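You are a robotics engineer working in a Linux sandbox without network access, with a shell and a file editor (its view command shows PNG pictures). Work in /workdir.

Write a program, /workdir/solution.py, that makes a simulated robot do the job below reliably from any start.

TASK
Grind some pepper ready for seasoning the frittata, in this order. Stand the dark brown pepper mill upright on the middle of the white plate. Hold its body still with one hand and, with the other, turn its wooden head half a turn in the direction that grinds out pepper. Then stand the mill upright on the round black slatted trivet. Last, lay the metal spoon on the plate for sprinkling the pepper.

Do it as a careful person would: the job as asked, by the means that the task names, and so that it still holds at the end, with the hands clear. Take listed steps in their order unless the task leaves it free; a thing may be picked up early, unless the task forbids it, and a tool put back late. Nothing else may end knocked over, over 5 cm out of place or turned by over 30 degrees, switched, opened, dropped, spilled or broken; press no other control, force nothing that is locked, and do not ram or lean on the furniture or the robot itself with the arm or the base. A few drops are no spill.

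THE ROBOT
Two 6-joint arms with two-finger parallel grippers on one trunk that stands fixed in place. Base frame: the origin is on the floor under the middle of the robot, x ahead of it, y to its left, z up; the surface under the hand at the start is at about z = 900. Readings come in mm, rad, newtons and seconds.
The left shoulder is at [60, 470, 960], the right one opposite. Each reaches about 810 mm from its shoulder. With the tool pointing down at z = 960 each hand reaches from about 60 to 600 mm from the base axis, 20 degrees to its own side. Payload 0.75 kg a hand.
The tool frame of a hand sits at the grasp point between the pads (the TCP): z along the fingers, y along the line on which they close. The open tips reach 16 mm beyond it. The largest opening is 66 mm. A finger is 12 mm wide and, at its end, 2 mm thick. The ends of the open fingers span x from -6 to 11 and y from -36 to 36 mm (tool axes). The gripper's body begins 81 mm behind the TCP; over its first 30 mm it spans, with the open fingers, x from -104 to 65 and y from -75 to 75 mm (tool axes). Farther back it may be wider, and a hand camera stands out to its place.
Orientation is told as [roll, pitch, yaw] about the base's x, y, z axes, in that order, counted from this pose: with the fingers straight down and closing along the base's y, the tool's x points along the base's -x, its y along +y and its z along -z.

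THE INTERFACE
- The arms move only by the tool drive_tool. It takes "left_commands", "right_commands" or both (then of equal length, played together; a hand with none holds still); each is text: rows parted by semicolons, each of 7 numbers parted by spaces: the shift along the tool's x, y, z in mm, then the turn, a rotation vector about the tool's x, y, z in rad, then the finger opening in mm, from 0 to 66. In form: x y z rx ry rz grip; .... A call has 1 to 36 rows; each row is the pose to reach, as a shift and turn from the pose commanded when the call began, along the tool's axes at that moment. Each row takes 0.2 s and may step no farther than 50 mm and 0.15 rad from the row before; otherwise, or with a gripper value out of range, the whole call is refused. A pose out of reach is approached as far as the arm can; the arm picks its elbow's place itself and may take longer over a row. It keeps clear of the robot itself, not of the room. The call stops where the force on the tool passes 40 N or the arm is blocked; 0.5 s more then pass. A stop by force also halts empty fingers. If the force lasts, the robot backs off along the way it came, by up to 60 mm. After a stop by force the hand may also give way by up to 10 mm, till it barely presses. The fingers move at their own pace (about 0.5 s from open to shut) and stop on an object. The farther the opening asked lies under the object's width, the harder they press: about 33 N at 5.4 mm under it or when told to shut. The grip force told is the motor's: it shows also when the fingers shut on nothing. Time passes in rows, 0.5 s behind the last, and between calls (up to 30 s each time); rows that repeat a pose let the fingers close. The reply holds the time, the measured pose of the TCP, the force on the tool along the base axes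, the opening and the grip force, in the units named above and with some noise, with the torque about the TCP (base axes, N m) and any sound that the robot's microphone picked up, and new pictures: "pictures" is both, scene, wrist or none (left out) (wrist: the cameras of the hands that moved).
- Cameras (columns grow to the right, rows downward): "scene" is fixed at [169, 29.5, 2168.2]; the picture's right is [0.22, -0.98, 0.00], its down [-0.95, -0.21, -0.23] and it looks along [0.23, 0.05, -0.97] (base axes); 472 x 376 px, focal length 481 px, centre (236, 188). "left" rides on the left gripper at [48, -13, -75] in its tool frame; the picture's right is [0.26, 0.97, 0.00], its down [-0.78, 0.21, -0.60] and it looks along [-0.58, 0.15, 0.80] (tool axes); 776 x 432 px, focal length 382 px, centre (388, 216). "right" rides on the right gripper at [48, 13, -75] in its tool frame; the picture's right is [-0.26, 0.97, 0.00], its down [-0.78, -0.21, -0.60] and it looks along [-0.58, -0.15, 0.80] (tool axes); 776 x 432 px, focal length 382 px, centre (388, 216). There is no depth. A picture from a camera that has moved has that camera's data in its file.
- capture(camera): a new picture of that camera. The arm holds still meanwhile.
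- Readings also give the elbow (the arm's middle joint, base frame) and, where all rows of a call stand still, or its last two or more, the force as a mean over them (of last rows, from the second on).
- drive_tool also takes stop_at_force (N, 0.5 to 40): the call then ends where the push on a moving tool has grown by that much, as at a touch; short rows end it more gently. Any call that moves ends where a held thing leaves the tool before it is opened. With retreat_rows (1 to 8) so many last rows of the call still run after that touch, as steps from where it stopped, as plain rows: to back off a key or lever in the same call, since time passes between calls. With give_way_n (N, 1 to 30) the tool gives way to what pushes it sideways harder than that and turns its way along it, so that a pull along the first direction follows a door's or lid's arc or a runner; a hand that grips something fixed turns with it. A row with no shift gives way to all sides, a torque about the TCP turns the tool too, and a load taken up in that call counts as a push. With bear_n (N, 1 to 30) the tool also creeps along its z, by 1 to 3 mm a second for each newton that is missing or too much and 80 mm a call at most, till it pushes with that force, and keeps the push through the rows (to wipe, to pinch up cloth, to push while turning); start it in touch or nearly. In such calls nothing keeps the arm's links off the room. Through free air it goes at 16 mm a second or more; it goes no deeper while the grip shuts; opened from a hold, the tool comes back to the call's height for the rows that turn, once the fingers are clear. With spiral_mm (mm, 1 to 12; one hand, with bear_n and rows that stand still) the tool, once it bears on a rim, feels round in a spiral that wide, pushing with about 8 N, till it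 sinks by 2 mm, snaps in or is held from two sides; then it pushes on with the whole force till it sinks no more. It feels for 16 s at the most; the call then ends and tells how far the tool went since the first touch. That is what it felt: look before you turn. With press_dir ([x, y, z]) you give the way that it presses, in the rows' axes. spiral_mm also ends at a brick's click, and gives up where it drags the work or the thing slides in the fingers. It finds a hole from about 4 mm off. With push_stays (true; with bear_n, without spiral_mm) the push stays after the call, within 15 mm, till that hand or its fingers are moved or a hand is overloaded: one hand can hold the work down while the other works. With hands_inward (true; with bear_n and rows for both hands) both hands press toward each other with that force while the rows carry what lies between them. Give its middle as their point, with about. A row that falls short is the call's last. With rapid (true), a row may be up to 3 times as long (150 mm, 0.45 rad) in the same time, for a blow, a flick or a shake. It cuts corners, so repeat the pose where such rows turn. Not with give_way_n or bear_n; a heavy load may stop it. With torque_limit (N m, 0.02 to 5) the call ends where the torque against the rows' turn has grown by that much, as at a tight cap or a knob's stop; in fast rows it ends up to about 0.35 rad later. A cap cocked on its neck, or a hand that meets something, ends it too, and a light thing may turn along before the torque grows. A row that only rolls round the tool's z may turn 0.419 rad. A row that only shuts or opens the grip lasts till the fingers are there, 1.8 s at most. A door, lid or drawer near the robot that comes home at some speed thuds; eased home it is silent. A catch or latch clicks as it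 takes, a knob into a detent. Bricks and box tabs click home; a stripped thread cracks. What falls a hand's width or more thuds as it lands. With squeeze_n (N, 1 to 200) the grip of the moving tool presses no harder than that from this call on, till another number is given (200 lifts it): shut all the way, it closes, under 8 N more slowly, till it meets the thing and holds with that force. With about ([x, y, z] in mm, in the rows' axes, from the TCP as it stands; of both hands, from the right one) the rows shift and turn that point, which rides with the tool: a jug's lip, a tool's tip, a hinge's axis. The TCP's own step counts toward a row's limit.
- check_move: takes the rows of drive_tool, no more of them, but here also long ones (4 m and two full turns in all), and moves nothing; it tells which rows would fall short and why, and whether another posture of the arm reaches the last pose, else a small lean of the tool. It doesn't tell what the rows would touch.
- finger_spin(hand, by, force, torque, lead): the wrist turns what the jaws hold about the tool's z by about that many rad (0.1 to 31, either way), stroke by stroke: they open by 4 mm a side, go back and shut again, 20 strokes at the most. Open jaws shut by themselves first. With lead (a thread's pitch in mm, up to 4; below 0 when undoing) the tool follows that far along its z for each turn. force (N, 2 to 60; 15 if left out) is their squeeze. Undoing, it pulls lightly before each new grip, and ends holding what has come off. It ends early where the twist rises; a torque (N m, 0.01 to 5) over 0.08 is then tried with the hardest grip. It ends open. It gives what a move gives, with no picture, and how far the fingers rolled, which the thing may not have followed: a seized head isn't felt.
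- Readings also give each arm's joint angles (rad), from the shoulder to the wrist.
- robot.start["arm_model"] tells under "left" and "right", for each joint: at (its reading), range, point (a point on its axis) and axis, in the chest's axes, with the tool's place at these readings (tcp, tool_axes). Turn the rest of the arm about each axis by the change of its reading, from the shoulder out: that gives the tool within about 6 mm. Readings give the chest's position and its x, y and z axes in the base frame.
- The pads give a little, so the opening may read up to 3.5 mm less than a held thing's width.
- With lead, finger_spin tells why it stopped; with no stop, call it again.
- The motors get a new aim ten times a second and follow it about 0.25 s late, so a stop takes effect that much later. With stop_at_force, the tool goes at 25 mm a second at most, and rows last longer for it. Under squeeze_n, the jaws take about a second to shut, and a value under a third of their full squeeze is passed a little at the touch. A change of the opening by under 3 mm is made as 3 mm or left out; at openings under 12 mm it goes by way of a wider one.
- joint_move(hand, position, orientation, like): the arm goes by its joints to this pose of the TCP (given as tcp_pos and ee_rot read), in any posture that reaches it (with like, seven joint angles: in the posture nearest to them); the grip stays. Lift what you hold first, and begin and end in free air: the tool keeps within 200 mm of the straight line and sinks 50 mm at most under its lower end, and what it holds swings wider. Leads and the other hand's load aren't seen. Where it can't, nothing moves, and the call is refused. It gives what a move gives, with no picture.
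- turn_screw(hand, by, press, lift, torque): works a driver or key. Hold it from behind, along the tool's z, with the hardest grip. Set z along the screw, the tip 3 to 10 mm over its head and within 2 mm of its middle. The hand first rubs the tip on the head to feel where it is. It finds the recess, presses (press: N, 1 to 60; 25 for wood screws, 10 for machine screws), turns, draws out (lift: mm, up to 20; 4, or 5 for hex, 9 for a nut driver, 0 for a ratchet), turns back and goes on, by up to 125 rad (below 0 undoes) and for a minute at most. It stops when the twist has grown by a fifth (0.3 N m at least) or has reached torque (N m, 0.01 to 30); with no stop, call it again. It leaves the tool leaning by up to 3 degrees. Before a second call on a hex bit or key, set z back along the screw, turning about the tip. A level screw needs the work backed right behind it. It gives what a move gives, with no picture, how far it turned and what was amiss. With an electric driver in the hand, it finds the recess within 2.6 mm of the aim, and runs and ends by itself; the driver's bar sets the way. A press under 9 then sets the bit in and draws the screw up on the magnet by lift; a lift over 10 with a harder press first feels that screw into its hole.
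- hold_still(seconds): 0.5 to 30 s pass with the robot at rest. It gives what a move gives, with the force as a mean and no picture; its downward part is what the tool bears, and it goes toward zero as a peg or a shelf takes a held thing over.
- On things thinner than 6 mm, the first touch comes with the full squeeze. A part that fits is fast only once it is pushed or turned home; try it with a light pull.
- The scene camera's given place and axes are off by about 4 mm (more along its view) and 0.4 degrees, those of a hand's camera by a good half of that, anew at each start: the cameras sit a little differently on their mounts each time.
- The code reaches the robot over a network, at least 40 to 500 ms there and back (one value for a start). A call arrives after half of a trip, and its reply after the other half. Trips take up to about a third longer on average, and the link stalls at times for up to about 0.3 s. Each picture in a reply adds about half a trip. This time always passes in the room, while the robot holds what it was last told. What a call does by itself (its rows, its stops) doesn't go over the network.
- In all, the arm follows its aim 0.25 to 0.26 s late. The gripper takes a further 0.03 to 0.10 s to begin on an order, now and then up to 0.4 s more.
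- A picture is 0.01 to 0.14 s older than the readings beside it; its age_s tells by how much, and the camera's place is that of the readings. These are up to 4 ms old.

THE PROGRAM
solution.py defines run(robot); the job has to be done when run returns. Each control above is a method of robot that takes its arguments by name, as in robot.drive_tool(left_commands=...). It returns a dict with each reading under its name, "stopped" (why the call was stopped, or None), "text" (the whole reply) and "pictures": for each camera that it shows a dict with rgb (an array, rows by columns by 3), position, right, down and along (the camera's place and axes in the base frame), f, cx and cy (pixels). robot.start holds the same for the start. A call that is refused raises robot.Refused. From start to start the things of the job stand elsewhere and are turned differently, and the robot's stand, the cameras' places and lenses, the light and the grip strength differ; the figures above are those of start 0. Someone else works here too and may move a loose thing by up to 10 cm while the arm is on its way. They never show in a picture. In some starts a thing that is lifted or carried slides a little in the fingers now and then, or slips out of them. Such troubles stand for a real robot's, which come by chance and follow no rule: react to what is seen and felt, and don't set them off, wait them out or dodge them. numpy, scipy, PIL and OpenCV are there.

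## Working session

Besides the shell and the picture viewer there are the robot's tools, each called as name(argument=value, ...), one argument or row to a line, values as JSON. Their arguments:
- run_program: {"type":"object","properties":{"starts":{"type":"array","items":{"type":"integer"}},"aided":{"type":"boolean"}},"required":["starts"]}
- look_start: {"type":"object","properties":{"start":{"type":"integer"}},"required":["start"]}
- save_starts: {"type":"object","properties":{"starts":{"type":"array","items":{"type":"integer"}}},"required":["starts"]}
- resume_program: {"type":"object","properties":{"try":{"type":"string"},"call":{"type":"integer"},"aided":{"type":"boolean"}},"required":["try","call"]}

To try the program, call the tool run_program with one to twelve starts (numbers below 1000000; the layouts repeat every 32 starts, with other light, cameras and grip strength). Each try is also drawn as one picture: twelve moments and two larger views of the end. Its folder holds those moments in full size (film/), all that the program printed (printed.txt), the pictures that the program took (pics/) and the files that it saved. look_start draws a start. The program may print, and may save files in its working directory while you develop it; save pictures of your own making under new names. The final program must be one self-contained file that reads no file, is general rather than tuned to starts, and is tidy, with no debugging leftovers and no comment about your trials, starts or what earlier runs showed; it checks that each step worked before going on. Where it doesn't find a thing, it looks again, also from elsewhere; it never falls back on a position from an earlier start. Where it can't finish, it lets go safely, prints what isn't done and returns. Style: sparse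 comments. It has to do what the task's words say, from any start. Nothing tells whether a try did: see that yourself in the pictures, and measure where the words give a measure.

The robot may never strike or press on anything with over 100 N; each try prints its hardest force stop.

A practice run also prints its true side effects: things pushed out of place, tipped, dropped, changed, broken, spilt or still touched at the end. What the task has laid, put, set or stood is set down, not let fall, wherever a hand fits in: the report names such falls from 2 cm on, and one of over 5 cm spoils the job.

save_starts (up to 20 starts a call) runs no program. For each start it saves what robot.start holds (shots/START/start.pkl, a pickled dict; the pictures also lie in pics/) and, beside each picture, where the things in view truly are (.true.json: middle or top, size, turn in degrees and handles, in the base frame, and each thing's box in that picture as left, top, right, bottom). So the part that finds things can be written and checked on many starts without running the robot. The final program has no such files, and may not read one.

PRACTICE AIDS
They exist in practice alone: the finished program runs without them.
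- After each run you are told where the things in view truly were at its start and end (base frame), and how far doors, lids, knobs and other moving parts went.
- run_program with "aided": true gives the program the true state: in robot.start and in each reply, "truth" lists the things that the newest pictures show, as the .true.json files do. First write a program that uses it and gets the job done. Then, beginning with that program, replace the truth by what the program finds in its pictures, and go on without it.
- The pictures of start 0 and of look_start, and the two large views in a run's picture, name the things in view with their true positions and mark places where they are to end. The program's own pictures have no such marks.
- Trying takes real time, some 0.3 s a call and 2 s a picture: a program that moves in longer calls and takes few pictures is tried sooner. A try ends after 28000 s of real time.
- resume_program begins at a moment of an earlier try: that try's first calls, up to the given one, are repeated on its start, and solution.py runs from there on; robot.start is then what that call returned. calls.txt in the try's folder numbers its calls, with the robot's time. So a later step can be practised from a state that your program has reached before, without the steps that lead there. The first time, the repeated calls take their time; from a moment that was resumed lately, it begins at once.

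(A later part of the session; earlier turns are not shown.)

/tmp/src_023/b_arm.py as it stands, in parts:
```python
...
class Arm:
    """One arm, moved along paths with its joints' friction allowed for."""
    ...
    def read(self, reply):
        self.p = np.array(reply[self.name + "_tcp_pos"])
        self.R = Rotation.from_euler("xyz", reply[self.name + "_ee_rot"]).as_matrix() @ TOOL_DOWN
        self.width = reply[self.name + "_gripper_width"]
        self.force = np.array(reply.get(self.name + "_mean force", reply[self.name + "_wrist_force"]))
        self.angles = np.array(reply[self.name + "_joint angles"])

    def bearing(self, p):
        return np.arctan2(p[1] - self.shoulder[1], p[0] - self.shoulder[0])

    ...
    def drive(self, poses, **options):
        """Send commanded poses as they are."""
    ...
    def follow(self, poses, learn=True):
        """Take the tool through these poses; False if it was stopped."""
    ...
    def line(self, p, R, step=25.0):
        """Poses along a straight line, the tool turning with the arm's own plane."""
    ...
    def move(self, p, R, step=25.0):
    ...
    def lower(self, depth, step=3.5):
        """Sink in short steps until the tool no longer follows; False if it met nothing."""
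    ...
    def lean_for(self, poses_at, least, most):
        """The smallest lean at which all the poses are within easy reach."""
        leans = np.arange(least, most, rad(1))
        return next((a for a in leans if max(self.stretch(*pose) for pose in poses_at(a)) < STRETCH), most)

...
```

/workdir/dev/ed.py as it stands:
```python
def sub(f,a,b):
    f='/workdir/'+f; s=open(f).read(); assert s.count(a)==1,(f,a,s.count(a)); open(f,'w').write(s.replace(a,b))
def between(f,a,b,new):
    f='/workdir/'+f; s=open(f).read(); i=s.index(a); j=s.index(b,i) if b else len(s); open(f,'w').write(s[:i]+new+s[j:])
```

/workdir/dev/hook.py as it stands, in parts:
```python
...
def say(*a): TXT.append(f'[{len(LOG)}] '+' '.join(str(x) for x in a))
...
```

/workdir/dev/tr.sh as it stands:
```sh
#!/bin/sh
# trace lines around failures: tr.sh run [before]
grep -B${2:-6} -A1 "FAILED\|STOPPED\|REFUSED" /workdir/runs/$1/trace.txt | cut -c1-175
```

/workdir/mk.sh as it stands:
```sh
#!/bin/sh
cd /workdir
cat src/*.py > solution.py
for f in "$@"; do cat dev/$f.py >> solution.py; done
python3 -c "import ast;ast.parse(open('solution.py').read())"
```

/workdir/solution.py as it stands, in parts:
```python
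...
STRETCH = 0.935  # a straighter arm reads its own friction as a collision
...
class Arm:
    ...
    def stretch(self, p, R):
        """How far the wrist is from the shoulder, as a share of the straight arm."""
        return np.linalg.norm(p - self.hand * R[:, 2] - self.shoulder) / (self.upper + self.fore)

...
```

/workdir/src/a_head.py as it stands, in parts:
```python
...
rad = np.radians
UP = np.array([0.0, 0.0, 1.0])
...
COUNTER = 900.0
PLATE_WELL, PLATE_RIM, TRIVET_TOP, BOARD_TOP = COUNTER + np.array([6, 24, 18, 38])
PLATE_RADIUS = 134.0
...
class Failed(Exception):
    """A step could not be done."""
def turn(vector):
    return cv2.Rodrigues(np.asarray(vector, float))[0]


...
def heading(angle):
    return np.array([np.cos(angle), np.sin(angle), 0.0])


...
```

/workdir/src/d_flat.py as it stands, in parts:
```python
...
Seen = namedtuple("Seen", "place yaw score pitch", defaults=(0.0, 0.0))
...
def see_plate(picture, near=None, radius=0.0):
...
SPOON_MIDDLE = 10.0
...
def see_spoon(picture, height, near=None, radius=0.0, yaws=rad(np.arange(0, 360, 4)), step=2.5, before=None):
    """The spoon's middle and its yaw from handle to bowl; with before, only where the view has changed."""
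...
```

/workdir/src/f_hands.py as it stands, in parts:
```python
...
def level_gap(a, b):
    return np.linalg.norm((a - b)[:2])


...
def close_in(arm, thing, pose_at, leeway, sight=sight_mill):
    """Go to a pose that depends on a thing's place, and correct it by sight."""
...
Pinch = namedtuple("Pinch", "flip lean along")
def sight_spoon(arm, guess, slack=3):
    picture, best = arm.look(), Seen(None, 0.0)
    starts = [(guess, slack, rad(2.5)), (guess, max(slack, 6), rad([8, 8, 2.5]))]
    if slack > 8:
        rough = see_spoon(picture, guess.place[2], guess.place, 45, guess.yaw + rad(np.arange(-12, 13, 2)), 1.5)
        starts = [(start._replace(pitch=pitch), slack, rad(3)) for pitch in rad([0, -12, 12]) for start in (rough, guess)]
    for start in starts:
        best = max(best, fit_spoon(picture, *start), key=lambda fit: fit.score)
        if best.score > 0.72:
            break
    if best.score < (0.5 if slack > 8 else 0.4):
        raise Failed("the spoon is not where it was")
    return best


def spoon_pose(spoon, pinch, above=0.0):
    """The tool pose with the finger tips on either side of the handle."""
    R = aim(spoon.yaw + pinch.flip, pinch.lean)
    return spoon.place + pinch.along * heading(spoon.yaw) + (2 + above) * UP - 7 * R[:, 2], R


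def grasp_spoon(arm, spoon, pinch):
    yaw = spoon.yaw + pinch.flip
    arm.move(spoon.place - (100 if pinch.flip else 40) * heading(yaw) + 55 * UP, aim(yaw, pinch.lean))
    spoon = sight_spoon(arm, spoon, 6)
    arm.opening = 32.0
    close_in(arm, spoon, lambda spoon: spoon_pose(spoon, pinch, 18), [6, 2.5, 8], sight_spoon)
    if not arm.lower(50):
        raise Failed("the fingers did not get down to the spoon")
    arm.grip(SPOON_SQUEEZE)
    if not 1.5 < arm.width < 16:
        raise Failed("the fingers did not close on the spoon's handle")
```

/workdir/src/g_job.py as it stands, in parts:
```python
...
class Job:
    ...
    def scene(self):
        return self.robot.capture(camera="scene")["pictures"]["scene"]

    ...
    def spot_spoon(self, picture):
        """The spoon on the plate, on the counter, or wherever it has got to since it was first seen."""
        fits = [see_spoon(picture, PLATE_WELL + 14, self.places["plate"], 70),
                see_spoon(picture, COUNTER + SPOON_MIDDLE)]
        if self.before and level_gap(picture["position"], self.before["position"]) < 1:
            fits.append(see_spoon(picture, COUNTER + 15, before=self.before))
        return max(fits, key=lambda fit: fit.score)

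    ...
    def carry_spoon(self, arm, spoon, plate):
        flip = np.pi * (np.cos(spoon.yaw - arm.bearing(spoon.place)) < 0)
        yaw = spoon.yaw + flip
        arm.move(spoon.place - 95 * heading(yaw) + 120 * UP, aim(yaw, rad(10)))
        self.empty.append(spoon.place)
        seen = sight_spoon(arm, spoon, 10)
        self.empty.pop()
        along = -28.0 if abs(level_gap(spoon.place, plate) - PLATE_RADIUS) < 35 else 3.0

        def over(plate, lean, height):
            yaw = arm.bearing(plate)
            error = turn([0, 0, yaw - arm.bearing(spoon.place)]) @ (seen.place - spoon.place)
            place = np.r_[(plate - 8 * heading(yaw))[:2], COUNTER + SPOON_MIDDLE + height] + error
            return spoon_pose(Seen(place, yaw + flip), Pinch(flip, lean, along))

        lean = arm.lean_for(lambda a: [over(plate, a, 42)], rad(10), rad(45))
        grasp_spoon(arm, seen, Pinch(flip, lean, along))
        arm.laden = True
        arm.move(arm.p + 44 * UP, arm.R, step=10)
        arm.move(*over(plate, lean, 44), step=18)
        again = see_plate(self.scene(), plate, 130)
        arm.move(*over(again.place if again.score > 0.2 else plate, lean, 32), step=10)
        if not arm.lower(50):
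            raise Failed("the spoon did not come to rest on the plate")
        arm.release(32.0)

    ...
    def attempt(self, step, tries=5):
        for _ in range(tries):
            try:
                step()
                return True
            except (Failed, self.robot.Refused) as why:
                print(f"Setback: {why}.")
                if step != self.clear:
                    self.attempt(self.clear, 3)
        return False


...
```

View /workdir/view/rim.png

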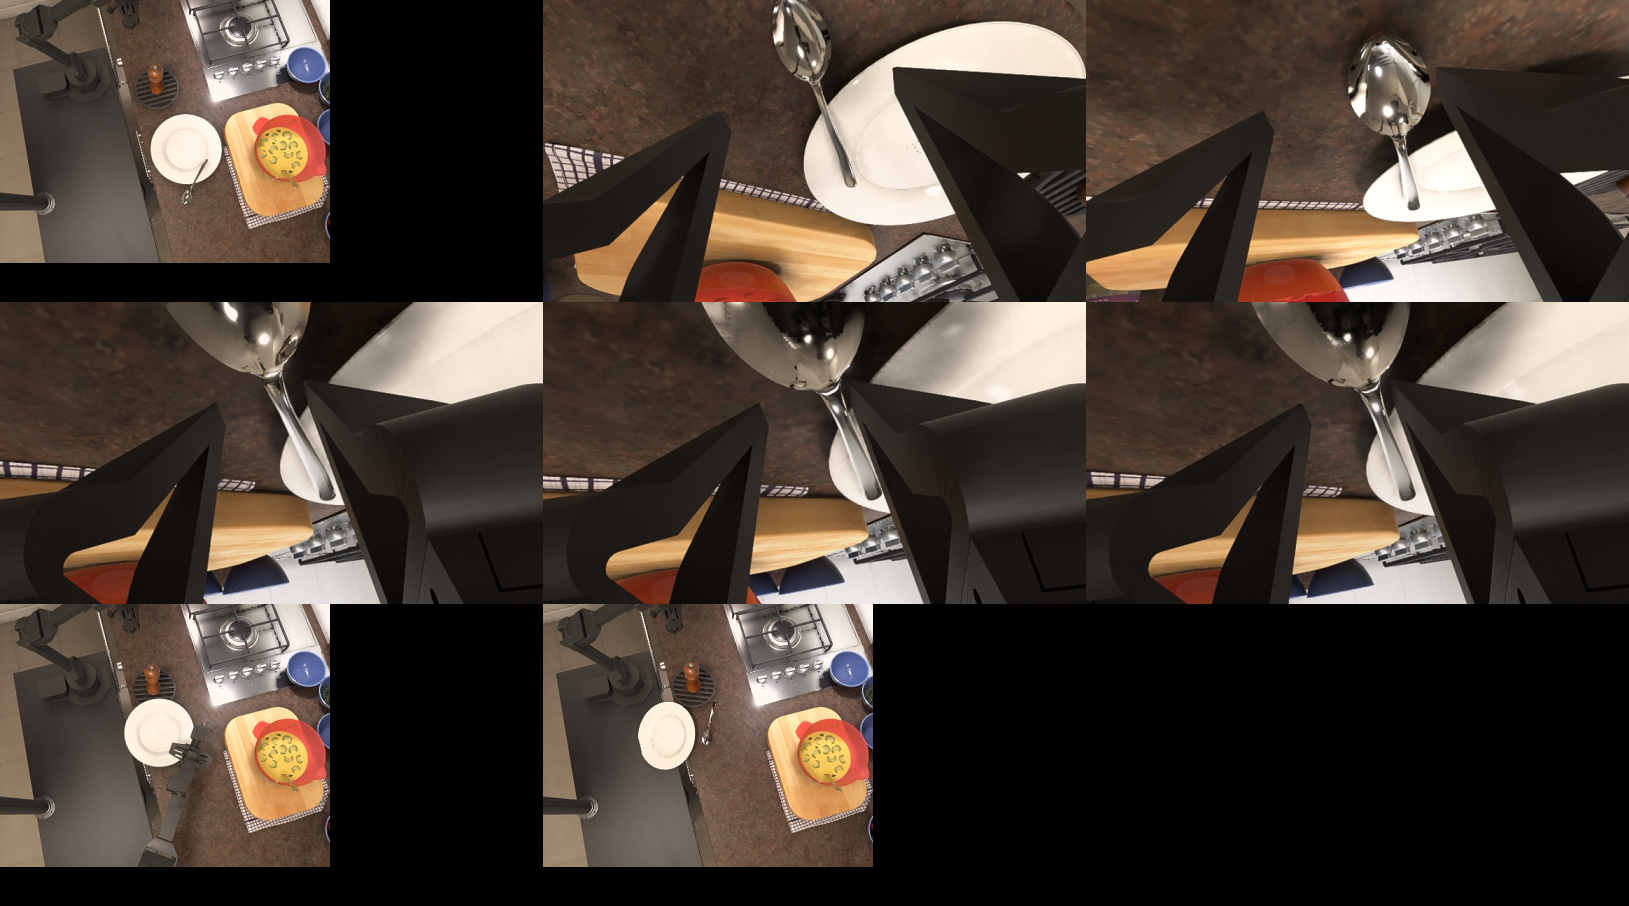

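```bash
cd /workdir && cat > /tmp/e.py <<'E'
exec(open('/workdir/dev/ed.py').read())
between('src/f_hands.py','def grasp_spoon(','    if not arm.lower(50)','''def grasp_spoon(arm, spoon, pinch, ground):
    """Take the spoon, lining the hand up well clear of the height ground."""
    def hover(spoon):
        p, R = spoon_pose(spoon, pinch, 18)
        return np.r_[p[:2], max(p[2], ground + 27)], R

    p, R = hover(spoon)
    arm.move(np.r_[spoon.place[:2], p[2] + 28] - (100 if pinch.flip else 40) * heading(spoon.yaw + pinch.flip), R)
    spoon = sight_spoon(arm, spoon, 6)
    arm.opening = 32.0
    close_in(arm, spoon, hover, [6, 2.5, 8], sight_spoon)
''')
sub('src/f_hands.py','if not arm.lower(50)','if not arm.lower(55)')
between('src/g_job.py','        along = -28.0','        if not arm.lower(50)','''        error = np.clip(seen.place - spoon.place, [-25, -25, -4], [25, 25, 10])

        # A spoon that lies across the plate's rim is taken by its free end, and hangs lower.
        beyond = level_gap(spoon.place, plate) - PLATE_RADIUS
        along, rise = (-28.0, 66) if abs(beyond) < 35 else (3.0, 44)

        def over(plate, lean, height):
            yaw = arm.bearing(plate)
            place = np.r_[(plate - 8 * heading(yaw))[:2], COUNTER + SPOON_MIDDLE + height]
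            place += turn([0, 0, yaw - arm.bearing(spoon.place)]) @ error
            return spoon_pose(Seen(place, yaw + flip), Pinch(flip, lean, along))

        lean = arm.lean_for(lambda a: [over(plate, a, rise)], rad(10), rad(45))
        grasp_spoon(arm, seen, Pinch(flip, lean, along), PLATE_RIM if beyond < 45 else COUNTER)
        arm.laden = True
        arm.move(arm.p + 44 * UP, arm.R, step=10)
        arm.move(*over(plate, lean, rise), step=18)
        again = see_plate(self.scene(), plate, 130)
        arm.move(*over(again.place if again.score > 0.2 else plate, lean, 32), step=10)
''')
sub('src/g_job.py','see_spoon(picture, COUNTER + 15, before=self.before)','see_spoon(picture, COUNTER + 17, before=self.before)')
E
python3 /tmp/e.py; sed -n '/def carry_spoon/,/def clear/p' src/g_job.py; cat > dev/x_slip2.py <<'E'
_mv=Arm.move; DROPS=[0]
def _slipmove(s,p,R,step=25.0):
    rng=np.random.default_rng(int(abs(s.robot.start['pictures']['scene']['position'][0])*100))
    if s.laden and step==18 and s.width<20 and not DROPS[0]:
        DROPS[0]=1
        poses=s.line(p,R,step); gap=rng.uniform(85,165); k=max(1,sum(level_gap(q[0],p)>gap for q in poses))
        s.follow(poses[:k]); s.opening=min(66,s.width+25); s.drive([s.command]*2); s.opening=0.0; s.drive([s.command]*2)
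        say('DROPPED spoon',k,len(poses),s.p,s.width); raise Failed('dropped spoon')
    return _mv(s,p,R,step)
Arm.move=_slipmove
def _run(robot):
    job=Job(robot); print(job.attempt(job.lay_spoon),job.attempt(job.clear))
E
./mk.sh hook x_slip2
```

```text
    def carry_spoon(self, arm, spoon, plate):
        flip = np.pi * (np.cos(spoon.yaw - arm.bearing(spoon.place)) < 0)
        yaw = spoon.yaw + flip
        arm.move(spoon.place - 95 * heading(yaw) + 120 * UP, aim(yaw, rad(10)))
        self.empty.append(spoon.place)
        seen = sight_spoon(arm, spoon, 10)
        self.empty.pop()
        error = np.clip(seen.place - spoon.place, [-25, -25, -4], [25, 25, 10])

        # A spoon that lies across the plate's rim is taken by its free end, and hangs lower.
        beyond = level_gap(spoon.place, plate) - PLATE_RADIUS
        along, rise = (-28.0, 66) if abs(beyond) < 35 else (3.0, 44)

        def over(plate, lean, height):
            yaw = arm.bearing(plate)
            place = np.r_[(plate - 8 * heading(yaw))[:2], COUNTER + SPOON_MIDDLE + height]
            place += turn([0, 0, yaw - arm.bearing(spoon.place)]) @ error
            return spoon_pose(Seen(place, yaw + flip), Pinch(flip, lean, along))

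        lean = arm.lean_for(lambda a: [over(plate, a, rise)], rad(10), rad(45))
        grasp_spoon(arm, seen, Pinch(flip, lean, along), PLATE_RIM if beyond < 45 else COUNTER)
        arm.laden = True
        arm.move(arm.p + 44 * UP, arm.R, step=10)
        arm.move(*over(plate, lean, rise), step=18)
        again = see_plate(self.scene(), plate, 130)
        arm.move(*over(again.place if again.score > 0.2 else plate, lean, 32), step=10)
        if not arm.lower(50):
            raise Failed("the spoon did not come to rest on the plate")
        arm.release(32.0)

    def clear(self):
```

run_program(
  starts=[42,55,51,33,34,36,39,40],
  aided=true,
)

```text
start 42: the program ran to its end; ended at 99 s after 60 calls; force stops 0; side effects: none; picture: runs/025_start42/film.png
truly, at the start (base frame, mm): pepper mill middle [592.0, 68.0, 1001.0], turned -90.0 degrees; dinner plate middle [385.0, 50.0, 912.0], turned -90.0 degrees; pepper mill head middle [592.0, 68.0, 1090.0], turned to 0.0 degrees (shut 0.0, open 360.0); trivet top [341.0, 319.0, 918.0], turned 0.0 degrees; spoon middle [374.0, -217.0, 909.0], turned -136.0 degrees; trivet middle [341.0, 319.0, 909.0], turned 0.0 degrees; salt mill head middle [630.0, -510.0, 1052.0], turned to 0.0 degrees (shut 0.0, open 360.0); oven temperature dial middle [219.0, 530.0, 796.0], turned to 0.0 degrees (shut 0.0, open 260.0); salt mill middle [630.0, -510.0, 963.0], turned -90.0 degrees; back left burner knob middle [598.0, 308.0, 917.0], turned to 0.0 degrees (shut 0.0, open 180.0)
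truly, at the end (base frame, mm): pepper mill middle [592.0, 68.0, 1001.0], turned -90.0 degrees; dinner plate middle [382.0, 53.0, 912.0], turned -87.0 degrees; pepper mill head middle [592.0, 68.0, 1090.0], turned to 0.0 degrees (shut 0.0, open 360.0); trivet top [341.0, 319.0, 918.0], turned 0.0 degrees; spoon middle [381.0, 41.0, 921.0], turned -124.0 degrees; trivet middle [341.0, 319.0, 909.0], turned 0.0 degrees; salt mill nut middle [630.0, -510.0, 1084.0], turned to 0.0 degrees (shut 0.0, open 180.0); salt mill head middle [630.0, -510.0, 1052.0], turned to 0.0 degrees (shut 0.0, open 360.0); oven temperature dial middle [219.0, 530.0, 796.0], turned to 0.0 degrees (shut 0.0, open 260.0); salt mill middle [630.0, -510.0, 963.0], turned -90.0 degrees; back left burner knob middle [598.0, 308.0, 917.0], turned to 0.0 degrees (shut 0.0, open 180.0)
truly, parts that move: pepper mill head turns from 0 (shut) to 360 (open) degrees: 0 at the start, 0 to 0 on the way, 0 at the end; salt mill head turns from 0 (shut) to 360 (open) degrees: 0 at the start, 0 to 0 on the way, 0 at the end; oven temperature dial turns from 0 (shut) to 260 (open) degrees: 0 at the start, 0 to 0 on the way, 0 at the end; back left burner knob turns from 0 (shut) to 180 (open) degrees: 0 at the start, 0 to 0 on the way, 0 at the end; top drawer unit drawer slides from 0 (shut) to 475 (open) mm: 0 at the start, 0 to 0 on the way, 0 at the end; pepper mill nut turns from 0 (shut) to 180 (open) degrees: 0 at the start, 0 to 0 on the way, 0 at the end; second drawer unit drawer slides from 0 (shut) to 475 (open) mm: 0 at the start, 0 to 0 on the way, 0 at the end; salt mill nut turns from 0 (shut) to 180 (open) degrees: 0 at the start, 0 to 0 on the way, 0 at the end
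Setback: dropped spoon.
True True

start 55: the program ran to its end; ended at 95 s after 64 calls; force stops 0; side effects: none; picture: runs/025_start55/film.png
truly, at the start (base frame, mm): pepper mill middle [592.0, 68.0, 1001.0], turned -90.0 degrees; dinner plate middle [385.0, 50.0, 912.0], turned -90.0 degrees; pepper mill head middle [592.0, 68.0, 1090.0], turned to 0.0 degrees (shut 0.0, open 360.0); trivet top [323.0, 330.0, 918.0], turned -2.0 degrees; spoon middle [451.0, -272.0, 909.0], turned -107.0 degrees; trivet middle [323.0, 330.0, 909.0], turned -2.0 degrees; salt mill head middle [630.0, -510.0, 1052.0], turned to 0.0 degrees (shut 0.0, open 360.0); oven temperature dial middle [219.0, 530.0, 796.0], turned to 0.0 degrees (shut 0.0, open 260.0); salt mill middle [630.0, -510.0, 963.0], turned -90.0 degrees; back left burner knob middle [598.0, 308.0, 917.0], turned to 0.0 degrees (shut 0.0, open 180.0)
truly, at the end (base frame, mm): pepper mill middle [592.0, 68.0, 1001.0], turned -90.0 degrees; dinner plate middle [382.0, 48.0, 912.0], turned -86.0 degrees; pepper mill head middle [592.0, 68.0, 1090.0], turned to 0.0 degrees (shut 0.0, open 360.0); trivet top [323.0, 330.0, 918.0], turned -2.0 degrees; spoon middle [373.0, 38.0, 920.0], turned -121.0 degrees; trivet middle [323.0, 330.0, 909.0], turned -2.0 degrees; salt mill nut middle [630.0, -510.0, 1084.0], turned to 0.0 degrees (shut 0.0, open 180.0); salt mill head middle [630.0, -510.0, 1052.0], turned to 0.0 degrees (shut 0.0, open 360.0); oven temperature dial middle [219.0, 530.0, 796.0], turned to 0.0 degrees (shut 0.0, open 260.0); salt mill middle [630.0, -510.0, 963.0], turned -90.0 degrees; back left burner knob middle [598.0, 308.0, 917.0], turned to 0.0 degrees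 (shut 0.0, open 180.0)
truly, parts that move: pepper mill head turns from 0 (shut) to 360 (open) degrees: 0 at the start, 0 to 0 on the way, 0 at the end; salt mill head turns from 0 (shut) to 360 (open) degrees: 0 at the start, 0 to 0 on the way, 0 at the end; oven temperature dial turns from 0 (shut) to 260 (open) degrees: 0 at the start, 0 to 0 on the way, 0 at the end; back left burner knob turns from 0 (shut) to 180 (open) degrees: 0 at the start, 0 to 0 on the way, 0 at the end; top drawer unit drawer slides from 0 (shut) to 475 (open) mm: 0 at the start, 0 to 0 on the way, 0 at the end; second drawer unit drawer slides from 0 (shut) to 475 (open) mm: 0 at the start, 0 to 0 on the way, 0 at the end; salt mill nut turns from 0 (shut) to 180 (open) degrees: 0 at the start, 0 to 0 on the way, 0 at the end
Setback: dropped spoon.
True True

start 51: the program ran to its end; ended at 107 s after 72 calls; force stops 0; side effects: none; picture: runs/025_start51/film.png
truly, at the start (base frame, mm): pepper mill middle [592.0, -132.0, 1001.0], turned -90.0 degrees; dinner plate middle [385.0, -150.0, 912.0], turned -90.0 degrees; pepper mill head middle [592.0, -132.0, 1090.0], turned to 0.0 degrees (shut 0.0, open 360.0); trivet top [363.0, 224.0, 918.0], turned -174.0 degrees; spoon middle [386.0, -437.0, 909.0], turned 46.0 degrees; trivet middle [363.0, 224.0, 909.0], turned -174.0 degrees; oven temperature dial middle [219.0, 330.0, 796.0], turned to 0.0 degrees (shut 0.0, open 260.0); salt mill head middle [630.0, -710.0, 1052.0], turned to 0.0 degrees (shut 0.0, open 360.0); table fork middle [679.0, -348.0, 1028.0], turned 63.0 degrees; courgette slice middle [664.0, -283.0, 984.0], turned 156.0 degrees; front middle burner cap middle [675.0, 550.0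, 924.0], turned -90.0 degrees
truly, at the end (base frame, mm): pepper mill middle [592.0, -132.0, 1001.0], turned -90.0 degrees; dinner plate middle [390.0, -156.0, 912.0], turned -88.0 degrees; pepper mill head middle [592.0, -132.0, 1090.0], turned to 0.0 degrees (shut 0.0, open 360.0); trivet top [363.0, 224.0, 918.0], turned -174.0 degrees; spoon middle [369.0, -155.0, 921.0], turned 57.0 degrees; trivet middle [363.0, 224.0, 909.0], turned -174.0 degrees; oven temperature dial middle [219.0, 330.0, 796.0], turned to 0.0 degrees (shut 0.0, open 260.0); salt mill head middle [630.0, -710.0, 1052.0], turned to 0.0 degrees (shut 0.0, open 360.0); table fork middle [679.0, -348.0, 1028.0], turned 63.0 degrees
truly, parts that move: pepper mill head turns from 0 (shut) to 360 (open) degrees: 0 at the start, 0 to 0 on the way, 0 at the end; oven temperature dial turns from 0 (shut) to 260 (open) degrees: 0 at the start, 0 to 0 on the way, 0 at the end; salt mill head turns from 0 (shut) to 360 (open) degrees: 0 at the start, 0 to 0 on the way, 0 at the end; top drawer unit drawer slides from 0 (shut) to 475 (open) mm: 0 at the start, 0 to 0 on the way, 0 at the end; second drawer unit drawer slides from 0 (shut) to 475 (open) mm: 0 at the start, 0 to 0 on the way, 0 at the end; back left burner knob turns from 0 (shut) to 180 (open) degrees: 0 at the start, 0 to 0 on the way, 0 at the end
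Setback: dropped spoon.
True True

start 33: the program ran to its end; ended at 116 s after 58 calls; force stops 0; side effects: none; picture: runs/025_start33/film.png
truly, at the start (base frame, mm): pepper mill middle [592.0, 68.0, 1001.0], turned -90.0 degrees; dinner plate middle [357.0, 102.0, 912.0], turned 2.0 degrees; pepper mill head middle [592.0, 68.0, 1090.0], turned to 0.0 degrees (shut 0.0, open 360.0); trivet top [365.0, 407.0, 918.0], turned 40.0 degrees; spoon middle [418.0, -222.0, 909.0], turned -92.0 degrees; trivet middle [365.0, 407.0, 909.0], turned 40.0 degrees; salt mill head middle [630.0, -510.0, 1052.0], turned to 0.0 degrees (shut 0.0, open 360.0); oven temperature dial middle [219.0, 530.0, 796.0], turned to 0.0 degrees (shut 0.0, open 260.0); salt mill middle [630.0, -510.0, 963.0], turned -90.0 degrees; back left burner knob middle [598.0, 308.0, 917.0], turned to 0.0 degrees (shut 0.0, open 180.0)
truly, at the end (base frame, mm): pepper mill middle [592.0, 68.0, 1001.0], turned -90.0 degrees; dinner plate middle [360.0, 105.0, 912.0], turned -1.0 degrees; pepper mill head middle [592.0, 68.0, 1090.0], turned to 0.0 degrees (shut 0.0, open 360.0); trivet top [365.0, 407.0, 918.0], turned 40.0 degrees; spoon middle [351.0, 99.0, 922.0], turned -117.0 degrees; trivet middle [365.0, 407.0, 909.0], turned 40.0 degrees; salt mill nut middle [630.0, -510.0, 1084.0], turned to 0.0 degrees (shut 0.0, open 180.0); salt mill head middle [630.0, -510.0, 1052.0], turned to 0.0 degrees (shut 0.0, open 360.0); oven temperature dial middle [219.0, 530.0, 796.0], turned to 0.0 degrees (shut 0.0, open 260.0); salt mill middle [630.0, -510.0, 963.0], turned -90.0 degrees; back left burner knob middle [598.0, 308.0, 917.0], turned to 0.0 degrees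 (shut 0.0, open 180.0)
truly, parts that move: pepper mill head turns from 0 (shut) to 360 (open) degrees: 0 at the start, 0 to 0 on the way, 0 at the end; salt mill head turns from 0 (shut) to 360 (open) degrees: 0 at the start, 0 to 0 on the way, 0 at the end; oven temperature dial turns from 0 (shut) to 260 (open) degrees: 0 at the start, 0 to 0 on the way, 0 at the end; back left burner knob turns from 0 (shut) to 180 (open) degrees: 0 at the start, 0 to 0 on the way, 0 at the end; top drawer unit drawer slides from 0 (shut) to 475 (open) mm: 0 at the start, 0 to 0 on the way, 0 at the end; pepper mill nut turns from 0 (shut) to 180 (open) degrees: 0 at the start, 0 to 0 on the way, 0 at the end; front left burner knob turns from 0 (shut) to 180 (open) degrees: 0 at the start, 0 to 0 on the way, 0 at the end; second drawer unit drawer slides from 0 (shut) to 475 (open) mm: 0 at the start, 0 to 0 on the way, 0 at the end
Setback: dropped spoon.
True True

start 34: the program ran to its end; ended at 102 s after 59 calls; force stops 4, the hardest at 40 N; side effects: none; picture: runs/025_start34/film.png
truly, at the start (base frame, mm): pepper mill middle [592.0, 118.0, 1001.0], turned -90.0 degrees; dinner plate middle [340.0, 167.0, 912.0], turned 86.0 degrees; pepper mill head middle [592.0, 118.0, 1090.0], turned to 0.0 degrees (shut 0.0, open 360.0); trivet top [422.0, 450.0, 918.0], turned -87.0 degrees; spoon middle [305.0, -208.0, 909.0], turned -126.0 degrees; trivet middle [422.0, 450.0, 909.0], turned -87.0 degrees; salt mill head middle [630.0, -460.0, 1052.0], turned to 0.0 degrees (shut 0.0, open 360.0); salt mill middle [630.0, -460.0, 963.0], turned -90.0 degrees; oven temperature dial middle [219.0, 580.0, 796.0], turned to 0.0 degrees (shut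 0.0, open 260.0); back left burner knob middle [598.0, 358.0, 917.0], turned to 0.0 degrees (shut 0.0, open 180.0); front left burner knob middle [658.0, 358.0, 917.0], turned to 0.0 degrees (shut 0.0, open 180.0)
truly, at the end (base frame, mm): pepper mill middle [592.0, 118.0, 1001.0], turned -90.0 degrees; dinner plate middle [340.0, 167.0, 912.0], turned 86.0 degrees; pepper mill head middle [592.0, 118.0, 1090.0], turned to 0.0 degrees (shut 0.0, open 360.0); trivet top [422.0, 450.0, 918.0], turned -87.0 degrees; spoon middle [338.0, 157.0, 921.0], turned -112.0 degrees; trivet middle [422.0, 450.0, 909.0], turned -87.0 degrees; salt mill nut middle [630.0, -460.0, 1084.0], turned to 0.0 degrees (shut 0.0, open 180.0); salt mill head middle [630.0, -460.0, 1052.0], turned to 0.0 degrees (shut 0.0, open 360.0); oven temperature dial middle [219.0, 580.0, 796.0], turned to 0.0 degrees (shut 0.0, open 260.0); back left burner knob middle [598.0, 358.0, 917.0], turned to 0.0 degrees (shut 0.0, open 180.0); salt mill middle [630.0, -460.0, 963.0], turned -90.0 degrees; front left burner knob middle [658.0, 358.0, 917.0], turned to 0.0 degrees (shut 0.0, open 180.0)
truly, parts that move: pepper mill head turns from 0 (shut) to 360 (open) degrees: 0 at the start, 0 to 0 on the way, 0 at the end; salt mill head turns from 0 (shut) to 360 (open) degrees: 0 at the start, 0 to 0 on the way, 0 at the end; oven temperature dial turns from 0 (shut) to 260 (open) degrees: 0 at the start, 0 to 0 on the way, 0 at the end; back left burner knob turns from 0 (shut) to 180 (open) degrees: 0 at the start, 0 to 0 on the way, 0 at the end; front left burner knob turns from 0 (shut) to 180 (open) degrees: 0 at the start, 0 to 0 on the way, 0 at the end; top drawer unit drawer slides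 from 0 (shut) to 475 (open) mm: 0 at the start, 0 to 0 on the way, 0 at the end; pepper mill nut turns from 0 (shut) to 180 (open) degrees: 0 at the start, 0 to 0 on the way, 0 at the end; second drawer unit drawer slides from 0 (shut) to 475 (open) mm: 0 at the start, 0 to 0 on the way, 0 at the end
Setback: dropped spoon.
Setback: the right arm stopped: stopped in row 3 (right hand): the force on the tool passed its limit at 40 N (the readings are from after the stop); the commanded pose is now the measured one.
Setback: the right arm stopped: stopped in row 3 (right hand): the force on the tool passed its limit at 40 N (the readings are from after the stop); the commanded pose is now the measured one.
Setback: the right arm stopped: stopped in row 3 (right hand): the force on the tool passed its limit at 40 N (the readings are from after the stop); the commanded pose is now the measured one.
True True

start 36: the program ran to its end; ended at 107 s after 70 calls; force stops 0; side effects: none; picture: runs/025_start36/film.png
truly, at the start (base frame, mm): pepper mill middle [592.0, 168.0, 1001.0], turned -90.0 degrees; dinner plate middle [385.0, 150.0, 912.0], turned -90.0 degrees; pepper mill head middle [592.0, 168.0, 1090.0], turned to 0.0 degrees (shut 0.0, open 360.0); trivet top [423.0, 491.0, 918.0], turned 17.0 degrees; spoon middle [326.0, -164.0, 909.0], turned -150.0 degrees; trivet middle [423.0, 491.0, 909.0], turned 17.0 degrees; salt mill head middle [630.0, -410.0, 1052.0], turned to 0.0 degrees (shut 0.0, open 360.0); back left burner knob middle [598.0, 408.0, 917.0], turned to 0.0 degrees (shut 0.0, open 180.0); salt mill middle [630.0, -410.0, 963.0], turned -90.0 degrees; oven temperature dial middle [219.0, 630.0, 796.0], turned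 to 0.0 degrees (shut 0.0, open 260.0); front left burner knob middle [658.0, 408.0, 917.0], turned to 0.0 degrees (shut 0.0, open 180.0)
truly, at the end (base frame, mm): pepper mill middle [592.0, 168.0, 1001.0], turned -90.0 degrees; dinner plate middle [388.0, 146.0, 912.0], turned -90.0 degrees; pepper mill head middle [592.0, 168.0, 1090.0], turned to 0.0 degrees (shut 0.0, open 360.0); trivet top [423.0, 491.0, 918.0], turned 17.0 degrees; spoon middle [401.0, 147.0, 921.0], turned -120.0 degrees; trivet middle [423.0, 491.0, 909.0], turned 17.0 degrees; salt mill nut middle [630.0, -410.0, 1084.0], turned to 0.0 degrees (shut 0.0, open 180.0); salt mill head middle [630.0, -410.0, 1052.0], turned to 0.0 degrees (shut 0.0, open 360.0); back left burner knob middle [598.0, 408.0, 917.0], turned to 0.0 degrees (shut 0.0, open 180.0); oven temperature dial middle [219.0, 630.0, 796.0], turned to 0.0 degrees (shut 0.0, open 260.0); salt mill middle [630.0, -410.0, 963.0], turned -90.0 degrees; front left burner knob middle [658.0, 408.0, 917.0], turned to 0.0 degrees (shut 0.0, open 180.0)
truly, parts that move: pepper mill head turns from 0 (shut) to 360 (open) degrees: 0 at the start, 0 to 0 on the way, 0 at the end; salt mill head turns from 0 (shut) to 360 (open) degrees: 0 at the start, 0 to 0 on the way, 0 at the end; back left burner knob turns from 0 (shut) to 180 (open) degrees: 0 at the start, 0 to 0 on the way, 0 at the end; oven temperature dial turns from 0 (shut) to 260 (open) degrees: 0 at the start, 0 to 0 on the way, 0 at the end; front left burner knob turns from 0 (shut) to 180 (open) degrees: 0 at the start, 0 to 0 on the way, 0 at the end; pepper mill nut turns from 0 (shut) to 180 (open) degrees: 0 at the start, 0 to 0 on the way, 0 at the end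; top drawer unit drawer slides from 0 (shut) to 475 (open) mm: 0 at the start, 0 to 0 on the way, 0 at the end; second drawer unit drawer slides from 0 (shut) to 475 (open) mm: 0 at the start, 0 to 0 on the way, 0 at the end
Setback: dropped spoon.
True True

start 39: the program ran to its end; ended at 137 s after 87 calls; force stops 0; side effects: none; picture: runs/025_start39/film.png
truly, at the start (base frame, mm): pepper mill middle [592.0, 118.0, 1001.0], turned -90.0 degrees; dinner plate middle [385.0, 100.0, 912.0], turned -90.0 degrees; pepper mill head middle [592.0, 118.0, 1090.0], turned to 0.0 degrees (shut 0.0, open 360.0); trivet top [352.0, 426.0, 918.0], turned -112.0 degrees; spoon middle [416.0, -216.0, 909.0], turned -36.0 degrees; trivet middle [352.0, 426.0, 909.0], turned -112.0 degrees; salt mill head middle [630.0, -460.0, 1052.0], turned to 0.0 degrees (shut 0.0, open 360.0); salt mill middle [630.0, -460.0, 963.0], turned -90.0 degrees; oven temperature dial middle [219.0, 580.0, 796.0], turned to 0.0 degrees (shut 0.0, open 260.0); back left burner knob middle [598.0, 358.0, 917.0], turned to 0.0 degrees (shut 0.0, open 180.0); front left burner knob middle [658.0, 358.0, 917.0], turned to 0.0 degrees (shut 0.0, open 180.0)
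truly, at the end (base frame, mm): pepper mill middle [592.0, 118.0, 1001.0], turned -90.0 degrees; dinner plate middle [386.0, 102.0, 912.0], turned -91.0 degrees; pepper mill head middle [592.0, 118.0, 1090.0], turned to 0.0 degrees (shut 0.0, open 360.0); trivet top [352.0, 426.0, 918.0], turned -112.0 degrees; spoon middle [373.0, 92.0, 921.0], turned 61.0 degrees; trivet middle [352.0, 426.0, 909.0], turned -112.0 degrees; salt mill nut middle [630.0, -460.0, 1084.0], turned to 0.0 degrees (shut 0.0, open 180.0); salt mill head middle [630.0, -460.0, 1052.0], turned to 0.0 degrees (shut 0.0, open 360.0); oven temperature dial middle [219.0, 580.0, 796.0], turned to 0.0 degrees (shut 0.0, open 260.0); back left burner knob middle [598.0, 358.0, 917.0], turned to 0.0 degrees (shut 0.0, open 180.0); salt mill middle [630.0, -460.0, 963.0], turned -90.0 degrees; front left burner knob middle [658.0, 358.0, 917.0], turned to 0.0 degrees (shut 0.0, open 180.0)
truly, parts that move: pepper mill head turns from 0 (shut) to 360 (open) degrees: 0 at the start, 0 to 0 on the way, 0 at the end; salt mill head turns from 0 (shut) to 360 (open) degrees: 0 at the start, 0 to 0 on the way, 0 at the end; oven temperature dial turns from 0 (shut) to 260 (open) degrees: 0 at the start, 0 to 0 on the way, 0 at the end; back left burner knob turns from 0 (shut) to 180 (open) degrees: 0 at the start, 0 to 0 on the way, 0 at the end; front left burner knob turns from 0 (shut) to 180 (open) degrees: 0 at the start, 0 to 0 on the way, 0 at the end; pepper mill nut turns from 0 (shut) to 180 (open) degrees: 0 at the start, 0 to 0 on the way, 0 at the end; top drawer unit drawer slides from 0 (shut) to 475 (open) mm: 0 at the start, 0 to 0 on the way, 0 at the end; second drawer unit drawer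 slides from 0 (shut) to 475 (open) mm: 0 at the start, 0 to 0 on the way, 0 at the end
Setback: dropped spoon.
Setback: the right arm stopped: stopped in row 5 (right hand): the held thing left the tool; the commanded pose is now the measured one.
True True

start 40: the program ran to its end; ended at 98 s after 72 calls; force stops 0; side effects: none; picture: runs/025_start40/film.png
truly, at the start (base frame, mm): pepper mill middle [592.0, -132.0, 1001.0], turned -90.0 degrees; dinner plate middle [385.0, -150.0, 912.0], turned -90.0 degrees; pepper mill head middle [592.0, -132.0, 1090.0], turned to 0.0 degrees (shut 0.0, open 360.0); trivet top [312.0, 154.0, 918.0], turned 97.0 degrees; spoon middle [403.0, -425.0, 909.0], turned -10.0 degrees; oven temperature dial middle [219.0, 330.0, 796.0], turned to 0.0 degrees (shut 0.0, open 260.0); trivet middle [312.0, 154.0, 909.0], turned 97.0 degrees; salt mill head middle [630.0, -710.0, 1052.0], turned to 0.0 degrees (shut 0.0, open 360.0); table fork middle [679.0, -348.0, 1028.0], turned 63.0 degrees; courgette slice middle [638.0, -253.0, 984.0], turned -23.0 degrees; courgette slice middle [664.0, -283.0, 984.0], turned 156.0 degrees; pepper mill nut middle [592.0, -132.0, 1122.0], turned to 0.0 degrees (shut 0.0, open 180.0); front middle burner cap middle [675.0, 550.0, 924.0], turned -90.0 degrees
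truly, at the end (base frame, mm): pepper mill middle [592.0, -132.0, 1001.0], turned -90.0 degrees; dinner plate middle [386.0, -151.0, 912.0], turned -90.0 degrees; pepper mill head middle [592.0, -132.0, 1090.0], turned to 0.0 degrees (shut 0.0, open 360.0); trivet top [312.0, 154.0, 918.0], turned 97.0 degrees; spoon middle [385.0, -175.0, 922.0], turned 46.0 degrees; oven temperature dial middle [219.0, 330.0, 796.0], turned to 0.0 degrees (shut 0.0, open 260.0); trivet middle [312.0, 154.0, 909.0], turned 97.0 degrees; salt mill head middle [630.0, -710.0, 1052.0], turned to 0.0 degrees (shut 0.0, open 360.0); table fork middle [679.0, -348.0, 1028.0], turned 63.0 degrees; front middle burner cap middle [675.0, 550.0, 924.0], turned -90.0 degrees
truly, parts that move: pepper mill head turns from 0 (shut) to 360 (open) degrees: 0 at the start, 0 to 0 on the way, 0 at the end; oven temperature dial turns from 0 (shut) to 260 (open) degrees: 0 at the start, 0 to 0 on the way, 0 at the end; salt mill head turns from 0 (shut) to 360 (open) degrees: 0 at the start, 0 to 0 on the way, 0 at the end; pepper mill nut turns from 0 (shut) to 180 (open) degrees: 0 at the start, 0 to 0 on the way, 0 at the end; top drawer unit drawer slides from 0 (shut) to 475 (open) mm: 0 at the start, 0 to 0 on the way, 0 at the end; back left burner knob turns from 0 (shut) to 180 (open) degrees: 0 at the start, 0 to 0 on the way, 0 at the end
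Setback: dropped spoon.
True True
```

```bash
cd /workdir && cut -c1-175 runs/025_start34/trace.txt | grep -v "TRUE\|fit_spoon"; echo; dev/tr.sh 025_start39 9 | tail -14
```

```text
[3] see_plate 0.74 [345.2 169.4 924. ] 0
[3] see_spoon 0.23 [414.4 231.  920. ] 344
[3] see_spoon 0.65 [ 312.9 -207.6  910. ] 236
[4] move right [ 259.7 -286.4 1030. ] err [ 1.  -1.2 -1.2] [-0.  -0.3 -0.2] lean 10 st 0.59 w 65.9 F [1. 0. 7.]
[5] see_spoon 0.73 [ 308.3 -206.   910. ] 234
[6] move right [ 247.2 -284.4  964.7] err [-0.1 -1.3 -0.7] [-0.2  0.1 -0.1] lean 43 st 0.33 w 65.9 F [10.  9.  2.]
[8] move right [ 304.7 -209.6  936.7] err [-1.4  2.   0.3] [-0.1 -0.1  0.6] lean 43 st 0.42 w 32.1 F [-9. -9.  1.]
[17] lower right True [ 304.4 -206.   919.6] F [ 0.  5. -1.] z [937.0, 937.0, 935.1, 931.6, 928.6, 925.6, 921.3, 919.6, 919.4, 919.6]
[18] grip right (14,) w 6.4 [ 301.5 -204.5  919.6]
[19] move right [ 301.5 -204.5  963.6] err [ 0.8 -2.  -3.1] [-0.4  0.4 -0.2] lean 43 st 0.44 w 6.6 F [ -0.   2. -12.]
[22] DROPPED spoon 14 21 [323.4  35.2 960.3] 0.0
[22] FAILED dropped spoon
[25] move right [309.4   6.7 994.4] err [ 0.9  0.3 -0.1] [ 0.1 -0.1  0. ] lean 43 st 0.73 w 65.9 F [ 8. 18. -1.]
[26] move right [ 296.2  -21.5 1028.2] err [ 0.7  0.4 -0.1] [ 0.2 -0.   0. ] lean 43 st 0.71 w 65.9 F [ 8. 16. -0.]
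[27] move right [ 296.3 -178.2 1160. ] err [-2.3 -0.3 -2.9] [-0.4  0.   0.1] lean 43 st 0.70 w 65.9 F [ 0.  2. -9.]
[28] move right [ 295.2 -469.9 1190. ] err [-0.2 -2.   1.3] [-0.1 -0.9 -0.4] lean 0 st 0.81 w 65.9 F [ -9.   0. -13.]
[29] see_plate 0.73 [345.2 169.5 924. ] 0
[29] see_spoon 0.26 [377.4 147.8 920. ] 68
[29] see_spoon 0.31 [397.4 596.4 910. ] 184
[29] see_spoon 0.69 [332.   35.9 917. ] 248
[30] move right [ 296.4  -52.2 1037. ] err [ 0.7 -0.4 -0.2] [ 0.2 -0.1  0. ] lean 10 st 0.86 w 65.9 F [ -9. -17.  -7.]
[31] see_spoon 0.45 [329.5  38.6 917. ] 248
[32] move right [291.5 -54.2 979. ] err [ 1.2  0.1 -2.3] [-0.1  0.2  0. ] lean 45 st 0.61 w 65.9 F [ 9. 15. -1.]
[34] move right [338.4  61.5 952.3] err [ 0.1  0.  -1.1] [-0.2  0.3  0.1] lean 45 st 0.79 w 32.1 F [ -9. -17.  -2.]
[40] lower right True [336.8  64.4 942.9] F [2. 3. 5.] z [1036.8, 976.7, 976.7, 951.2, 951.2, 945.8, 943.8, 943.7, 943.4, 942.9]
[41] grip right (14,) w 9.7 [336.9  63.7 942.9]
[42] move right [336.9  63.7 986.9] err [1.  0.8 1.3] [ 0.2 -0.2 -0.1] lean 45 st 0.81 w 9.2 F [  0.  -1. -10.]
[43] move right [347.9 185.7 991.7] err [-1.6 -0.4 -4.2] [-0.4 -0.1  0.1] lean 45 st 0.99 w 9.2 F [-13. -31.  -7.]
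[44] see_plate 0.68 [345.5 169.9 924. ] 0
[45] STOPPED drive_tool stopped in row 3 (right hand): the force on the tool passed its limit at 40 N (the readings are from after the stop); the commanded pose is now the mea
[46] FAILED the right arm stopped: stopped in row 3 (right hand): the force on the tool passed its limit at 40 N (the readings are from after the stop); the commanded pose is 
[48] STOPPED drive_tool stopped in row 3 (right hand): the force on the tool passed its limit at 40 N (the readings are from after the stop); the commanded pose is now the mea
[49] lower right True [346.  183.3 964.7] F [ -8. -22.  -6.] z [942.9, 942.9, 988.2, 987.5, 987.5, 970.0, 970.4, 970.5, 965.3, 964.7]
[51] STOPPED drive_tool stopped in row 3 (right hand): the force on the tool passed its limit at 40 N (the readings are from after the stop); the commanded pose is now the mea
[52] FAILED the right arm stopped: stopped in row 3 (right hand): the force on the tool passed its limit at 40 N (the readings are from after the stop); the commanded pose is 
[53] STOPPED drive_tool stopped in row 3 (right hand): the force on the tool passed its limit at 40 N (the readings are from after the stop); the commanded pose is now the mea
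[54] FAILED the right arm stopped: stopped in row 3 (right hand): the force on the tool passed its limit at 40 N (the readings are from after the stop); the commanded pose is 
[55] move right [ 327.3  138.4 1014.1] err [-0.9 -0.7  0.4] [ 0.1  0.  -0. ] lean 43 st 0.93 w 65.9 F [13. 28.  4.]
[56] move right [ 313.1  108.3 1048.2] err [-1.  -1.6 -0.8] [-0.3  0.3  0.1] lean 43 st 0.90 w 65.9 F [12. 25.  4.]
[57] move right [ 306.2  -95.1 1160. ] err [-0.9  1.1  2.3] [-0.1 -0.1  0.3] lean 43 st 0.77 w 65.9 F [ 8. 14.  8.]
[58] move right [ 295.2 -469.9 1190. ] err [ 1.6 -0.5 -0.1] [-0.1 -0.2  0.1] lean 0 st 0.81 w 65.9 F [-11.   1. -14.]
[59] see_plate 0.74 [345.2 169.4 924. ] 0
[59] see_spoon 0.77 [343.4 159.  920. ] 248
[59] see_spoon 0.33 [397.3 604.7 910. ] 192
[59] see_spoon 0.83 [342.7 158.3 917. ] 248

[27] move right [370.2 -30.  992.7] err [ 0.6  0.2 -1.1] [-0.3  0.1 -0.2] lean 28 st 0.82 w 65.9 F [12. 18.  0.]
--
[37] fit_spoon 0.60 [382.3  -7.8 906. ] d [ 0.7 -0.5  1.5] 44
[38] move right [359.9 -29.4 951. ] err [-0.3 -0.2  0.2] [ 0.2 -0.1 -0.1] lean 26 st 0.79 w 31.0 F [ 9. 16. -0.]
[39] fit_spoon 0.51 [382.   -7.6 904.8] d [-0.3  0.3 -1.1] 44
[39] fit_spoon 0.63 [380.9  -6.3 915. ] d [-1.4  1.5  9. ] 42
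[40] move right [357.9 -27.2 951. ] err [-0.5 -0.   0.7] [ 0.1 -0.1 -0. ] lean 26 st 0.79 w 31.0 F [ -8. -15.  -3.]
[41] fit_spoon 0.64 [381.4  -6.6 915.3] d [ 0.5 -0.2  0.3] 43
[41] fit_spoon 0.66 [380.7  -7.1 916. ] d [-0.2 -0.7  1. ] 43
[47] lower right True [357.9 -26.2 941.6] F [-1. -4.  1.] z [951.2, 951.2, 951.7, 951.7, 948.9, 945.1, 942.0, 941.7, 941.5, 941.6]
[48] grip right (14,) w 8.3 [359.4 -28.8 942.2]
[49] STOPPED drive_tool stopped in row 5 (right hand): the held thing left the tool; the commanded pose is now the measured one
[50] FAILED the right arm stopped: stopped in row 5 (right hand): the held thing left the tool; the commanded pose is now the measured one
[53] move right [ 343.   -41.9 1015.2] err [-0.3 -1.2  0.2] [-0.3  0.1 -0.2] lean 27 st 0.80 w 65.9 F [10. 15.  1.]
```

```bash
cd /workdir && cat > /tmp/e.py <<'E'
exec(open('/workdir/dev/ed.py').read())
sub('src/g_job.py','''            return spoon_pose(Seen(place, yaw + flip), Pinch(flip, lean, along))

        lean = arm.lean_for(lambda a: [over(plate, a, rise)], rad(10), rad(45))''','''            p, R = spoon_pose(Seen(place, yaw + flip), Pinch(flip, lean, along))
            return p - heading(yaw) * np.clip(700 * (arm.stretch(p, R) - STRETCH - 0.01), 0, 22), R

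        lean = arm.lean_for(lambda a: [over(plate, a, rise)], rad(10), rad(45))''')
sub('src/g_job.py','except (Failed, self.robot.Refused) as why','except (Failed, ValueError, self.robot.Refused) as why')
sub('src/f_hands.py','''        starts = [(start._replace(pitch=pitch), slack, rad(3)) for pitch in rad([0, -12, 12]) for start in (rough, guess)]''','''        starts = [(start._replace(pitch=a), slack, rad(3)) for a in rad([0, -12, 12]) for start in (rough, guess)]''')
E
python3 /tmp/e.py; ./mk.sh; awk 'length>120{print FILENAME": "FNR": "length}' src/*.py; python3 -m pyflakes solution.py 2>&1 | head; python3 - <<'E'
import ast,re,collections
s=open('/workdir/solution.py').read(); t=ast.parse(s)
names=[n.name for n in ast.walk(t) if isinstance(n,(ast.FunctionDef,ast.ClassDef))]
for n in t.body:
    if isinstance(n,ast.Assign): names+=[x.id for tt in n.targets for x in ast.walk(tt) if isinstance(x,ast.Name)]
print([n for n in names if len(re.findall(r'\b'+n+r'\b',s))<2])
for f in ast.walk(t):
    if isinstance(f,ast.FunctionDef):
        st={x.id for x in ast.walk(f) if isinstance(x,ast.Name) and isinstance(x.ctx,ast.Store)}|{a.arg for a in f.args.args}
        ld={x.id for x in ast.walk(f) if isinstance(x,ast.Name) and isinstance(x.ctx,ast.Load)}
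        if st-ld-{'_','self'}: print(f.name,st-ld-{'_'})
E
grep -n "#" solution.py
```

```text
src/d_flat.py: 74: 121
src/e_mill.py: 7: 121
python3.13: No module named pyflakes
[]
20:STRETCH = 0.935  # a straighter arm reads its own friction as a collision
54:# ---------------------------------------------------------------- arms
283:# ---------------------------------------------------------------- pictures
377:# ---------------------------------------------------------------- flat things
447:# Along the spoon from its middle toward its bowl: half its width, and its height as it lies.
509:# ---------------------------------------------------------------- the mill
513:# Height over the foot and radius.
641:# ---------------------------------------------------------------- handling the mill
787:# ---------------------------------------------------------------- handling the spoon
791:# Half a turn of the hand or none, its lean along the spoon, and how far from the spoon's middle it grips.
832:# ---------------------------------------------------------------- the job
927:        # The arm's own errors turn with it about its shoulder.
975:        # The fingers pass on either side of the nut, and only then turn round it.
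1010:        # A spoon that lies across the plate's rim is taken by its free end, and hangs lower.
```

```bash
cd /workdir && python3 - <<'E'
import re,textwrap
for f,name in (('src/d_flat.py','SPOON_SHAPE'),('src/e_mill.py','MILL_SHAPE')):
    s=open(f).read(); m=re.search(name+r' = np.array\(\[\n(.*?)\]\)',s,re.S)
    items=re.findall(r'\([^)]*\)',m.group(1)); lines=['   ']
    for it in items:
        if len(lines[-1])+len(it)+2>117: lines.append('   ')
        lines[-1]+=' '+it+','
    s=s[:m.start(1)]+'\n'.join(lines)[:-1]+s[m.end(1):]; open(f,'w').write(s)
E
./mk.sh; awk 'length>120' solution.py; grep -A5 "_SHAPE = " solution.py; md5sum solution.py; cp solution.py /tmp/clean_026.py
```

```text
SPOON_SHAPE = np.array([
    (-94.5, 0, 2.5), (-93.5, 3, 2.5), (-90, 5.3, 2.2), (-78, 5.9, 1.7), (-55, 5.5, 3), (-26, 4.6, 8), (-3, 3.8, 12),
    (15, 3.1, 15.5), (24, 3, 16.3), (32, 3.8, 14.5), (35, 7.5, 13.5), (40, 12.5, 13), (48, 17.2, 12.8),
    (55, 19.2, 12.6), (62, 19.5, 12.5), (72, 18, 12.4), (81, 15, 12.2), (89, 10.5, 12), (93.5, 5, 12), (94.5, 0, 12)])


--
MILL_SHAPE = np.array([
    (0, 0), (0, 27), (2, 28.4), (17, 28.5), (19.5, 27.7), (21.5, 28), (27.5, 27), (29.5, 26), (38.5, 23.7),
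    (50.5, 21.7), (63.5, 20.1), (80.5, 19.7), (97.5, 21.1), (109.5, 23.4), (118.5, 25.8), (121.5, 26), (124.5, 24),
    (126, 22.8), (127, 23.2), (129.5, 21.8), (132.5, 19.8), (136, 19.3), (141.5, 23), (148.5, 25.8), (156.5, 26.8),
    (163.5, 25.6), (169.5, 22), (174, 17), (176.5, 12), (177.8, 5), (180, 5), (180.5, 7), (183.5, 7.9), (187.5, 6.5),
    (190, 3.5), (190, 0)])
6e53e13c33631615d44a5ec468a335fe  solution.py
```

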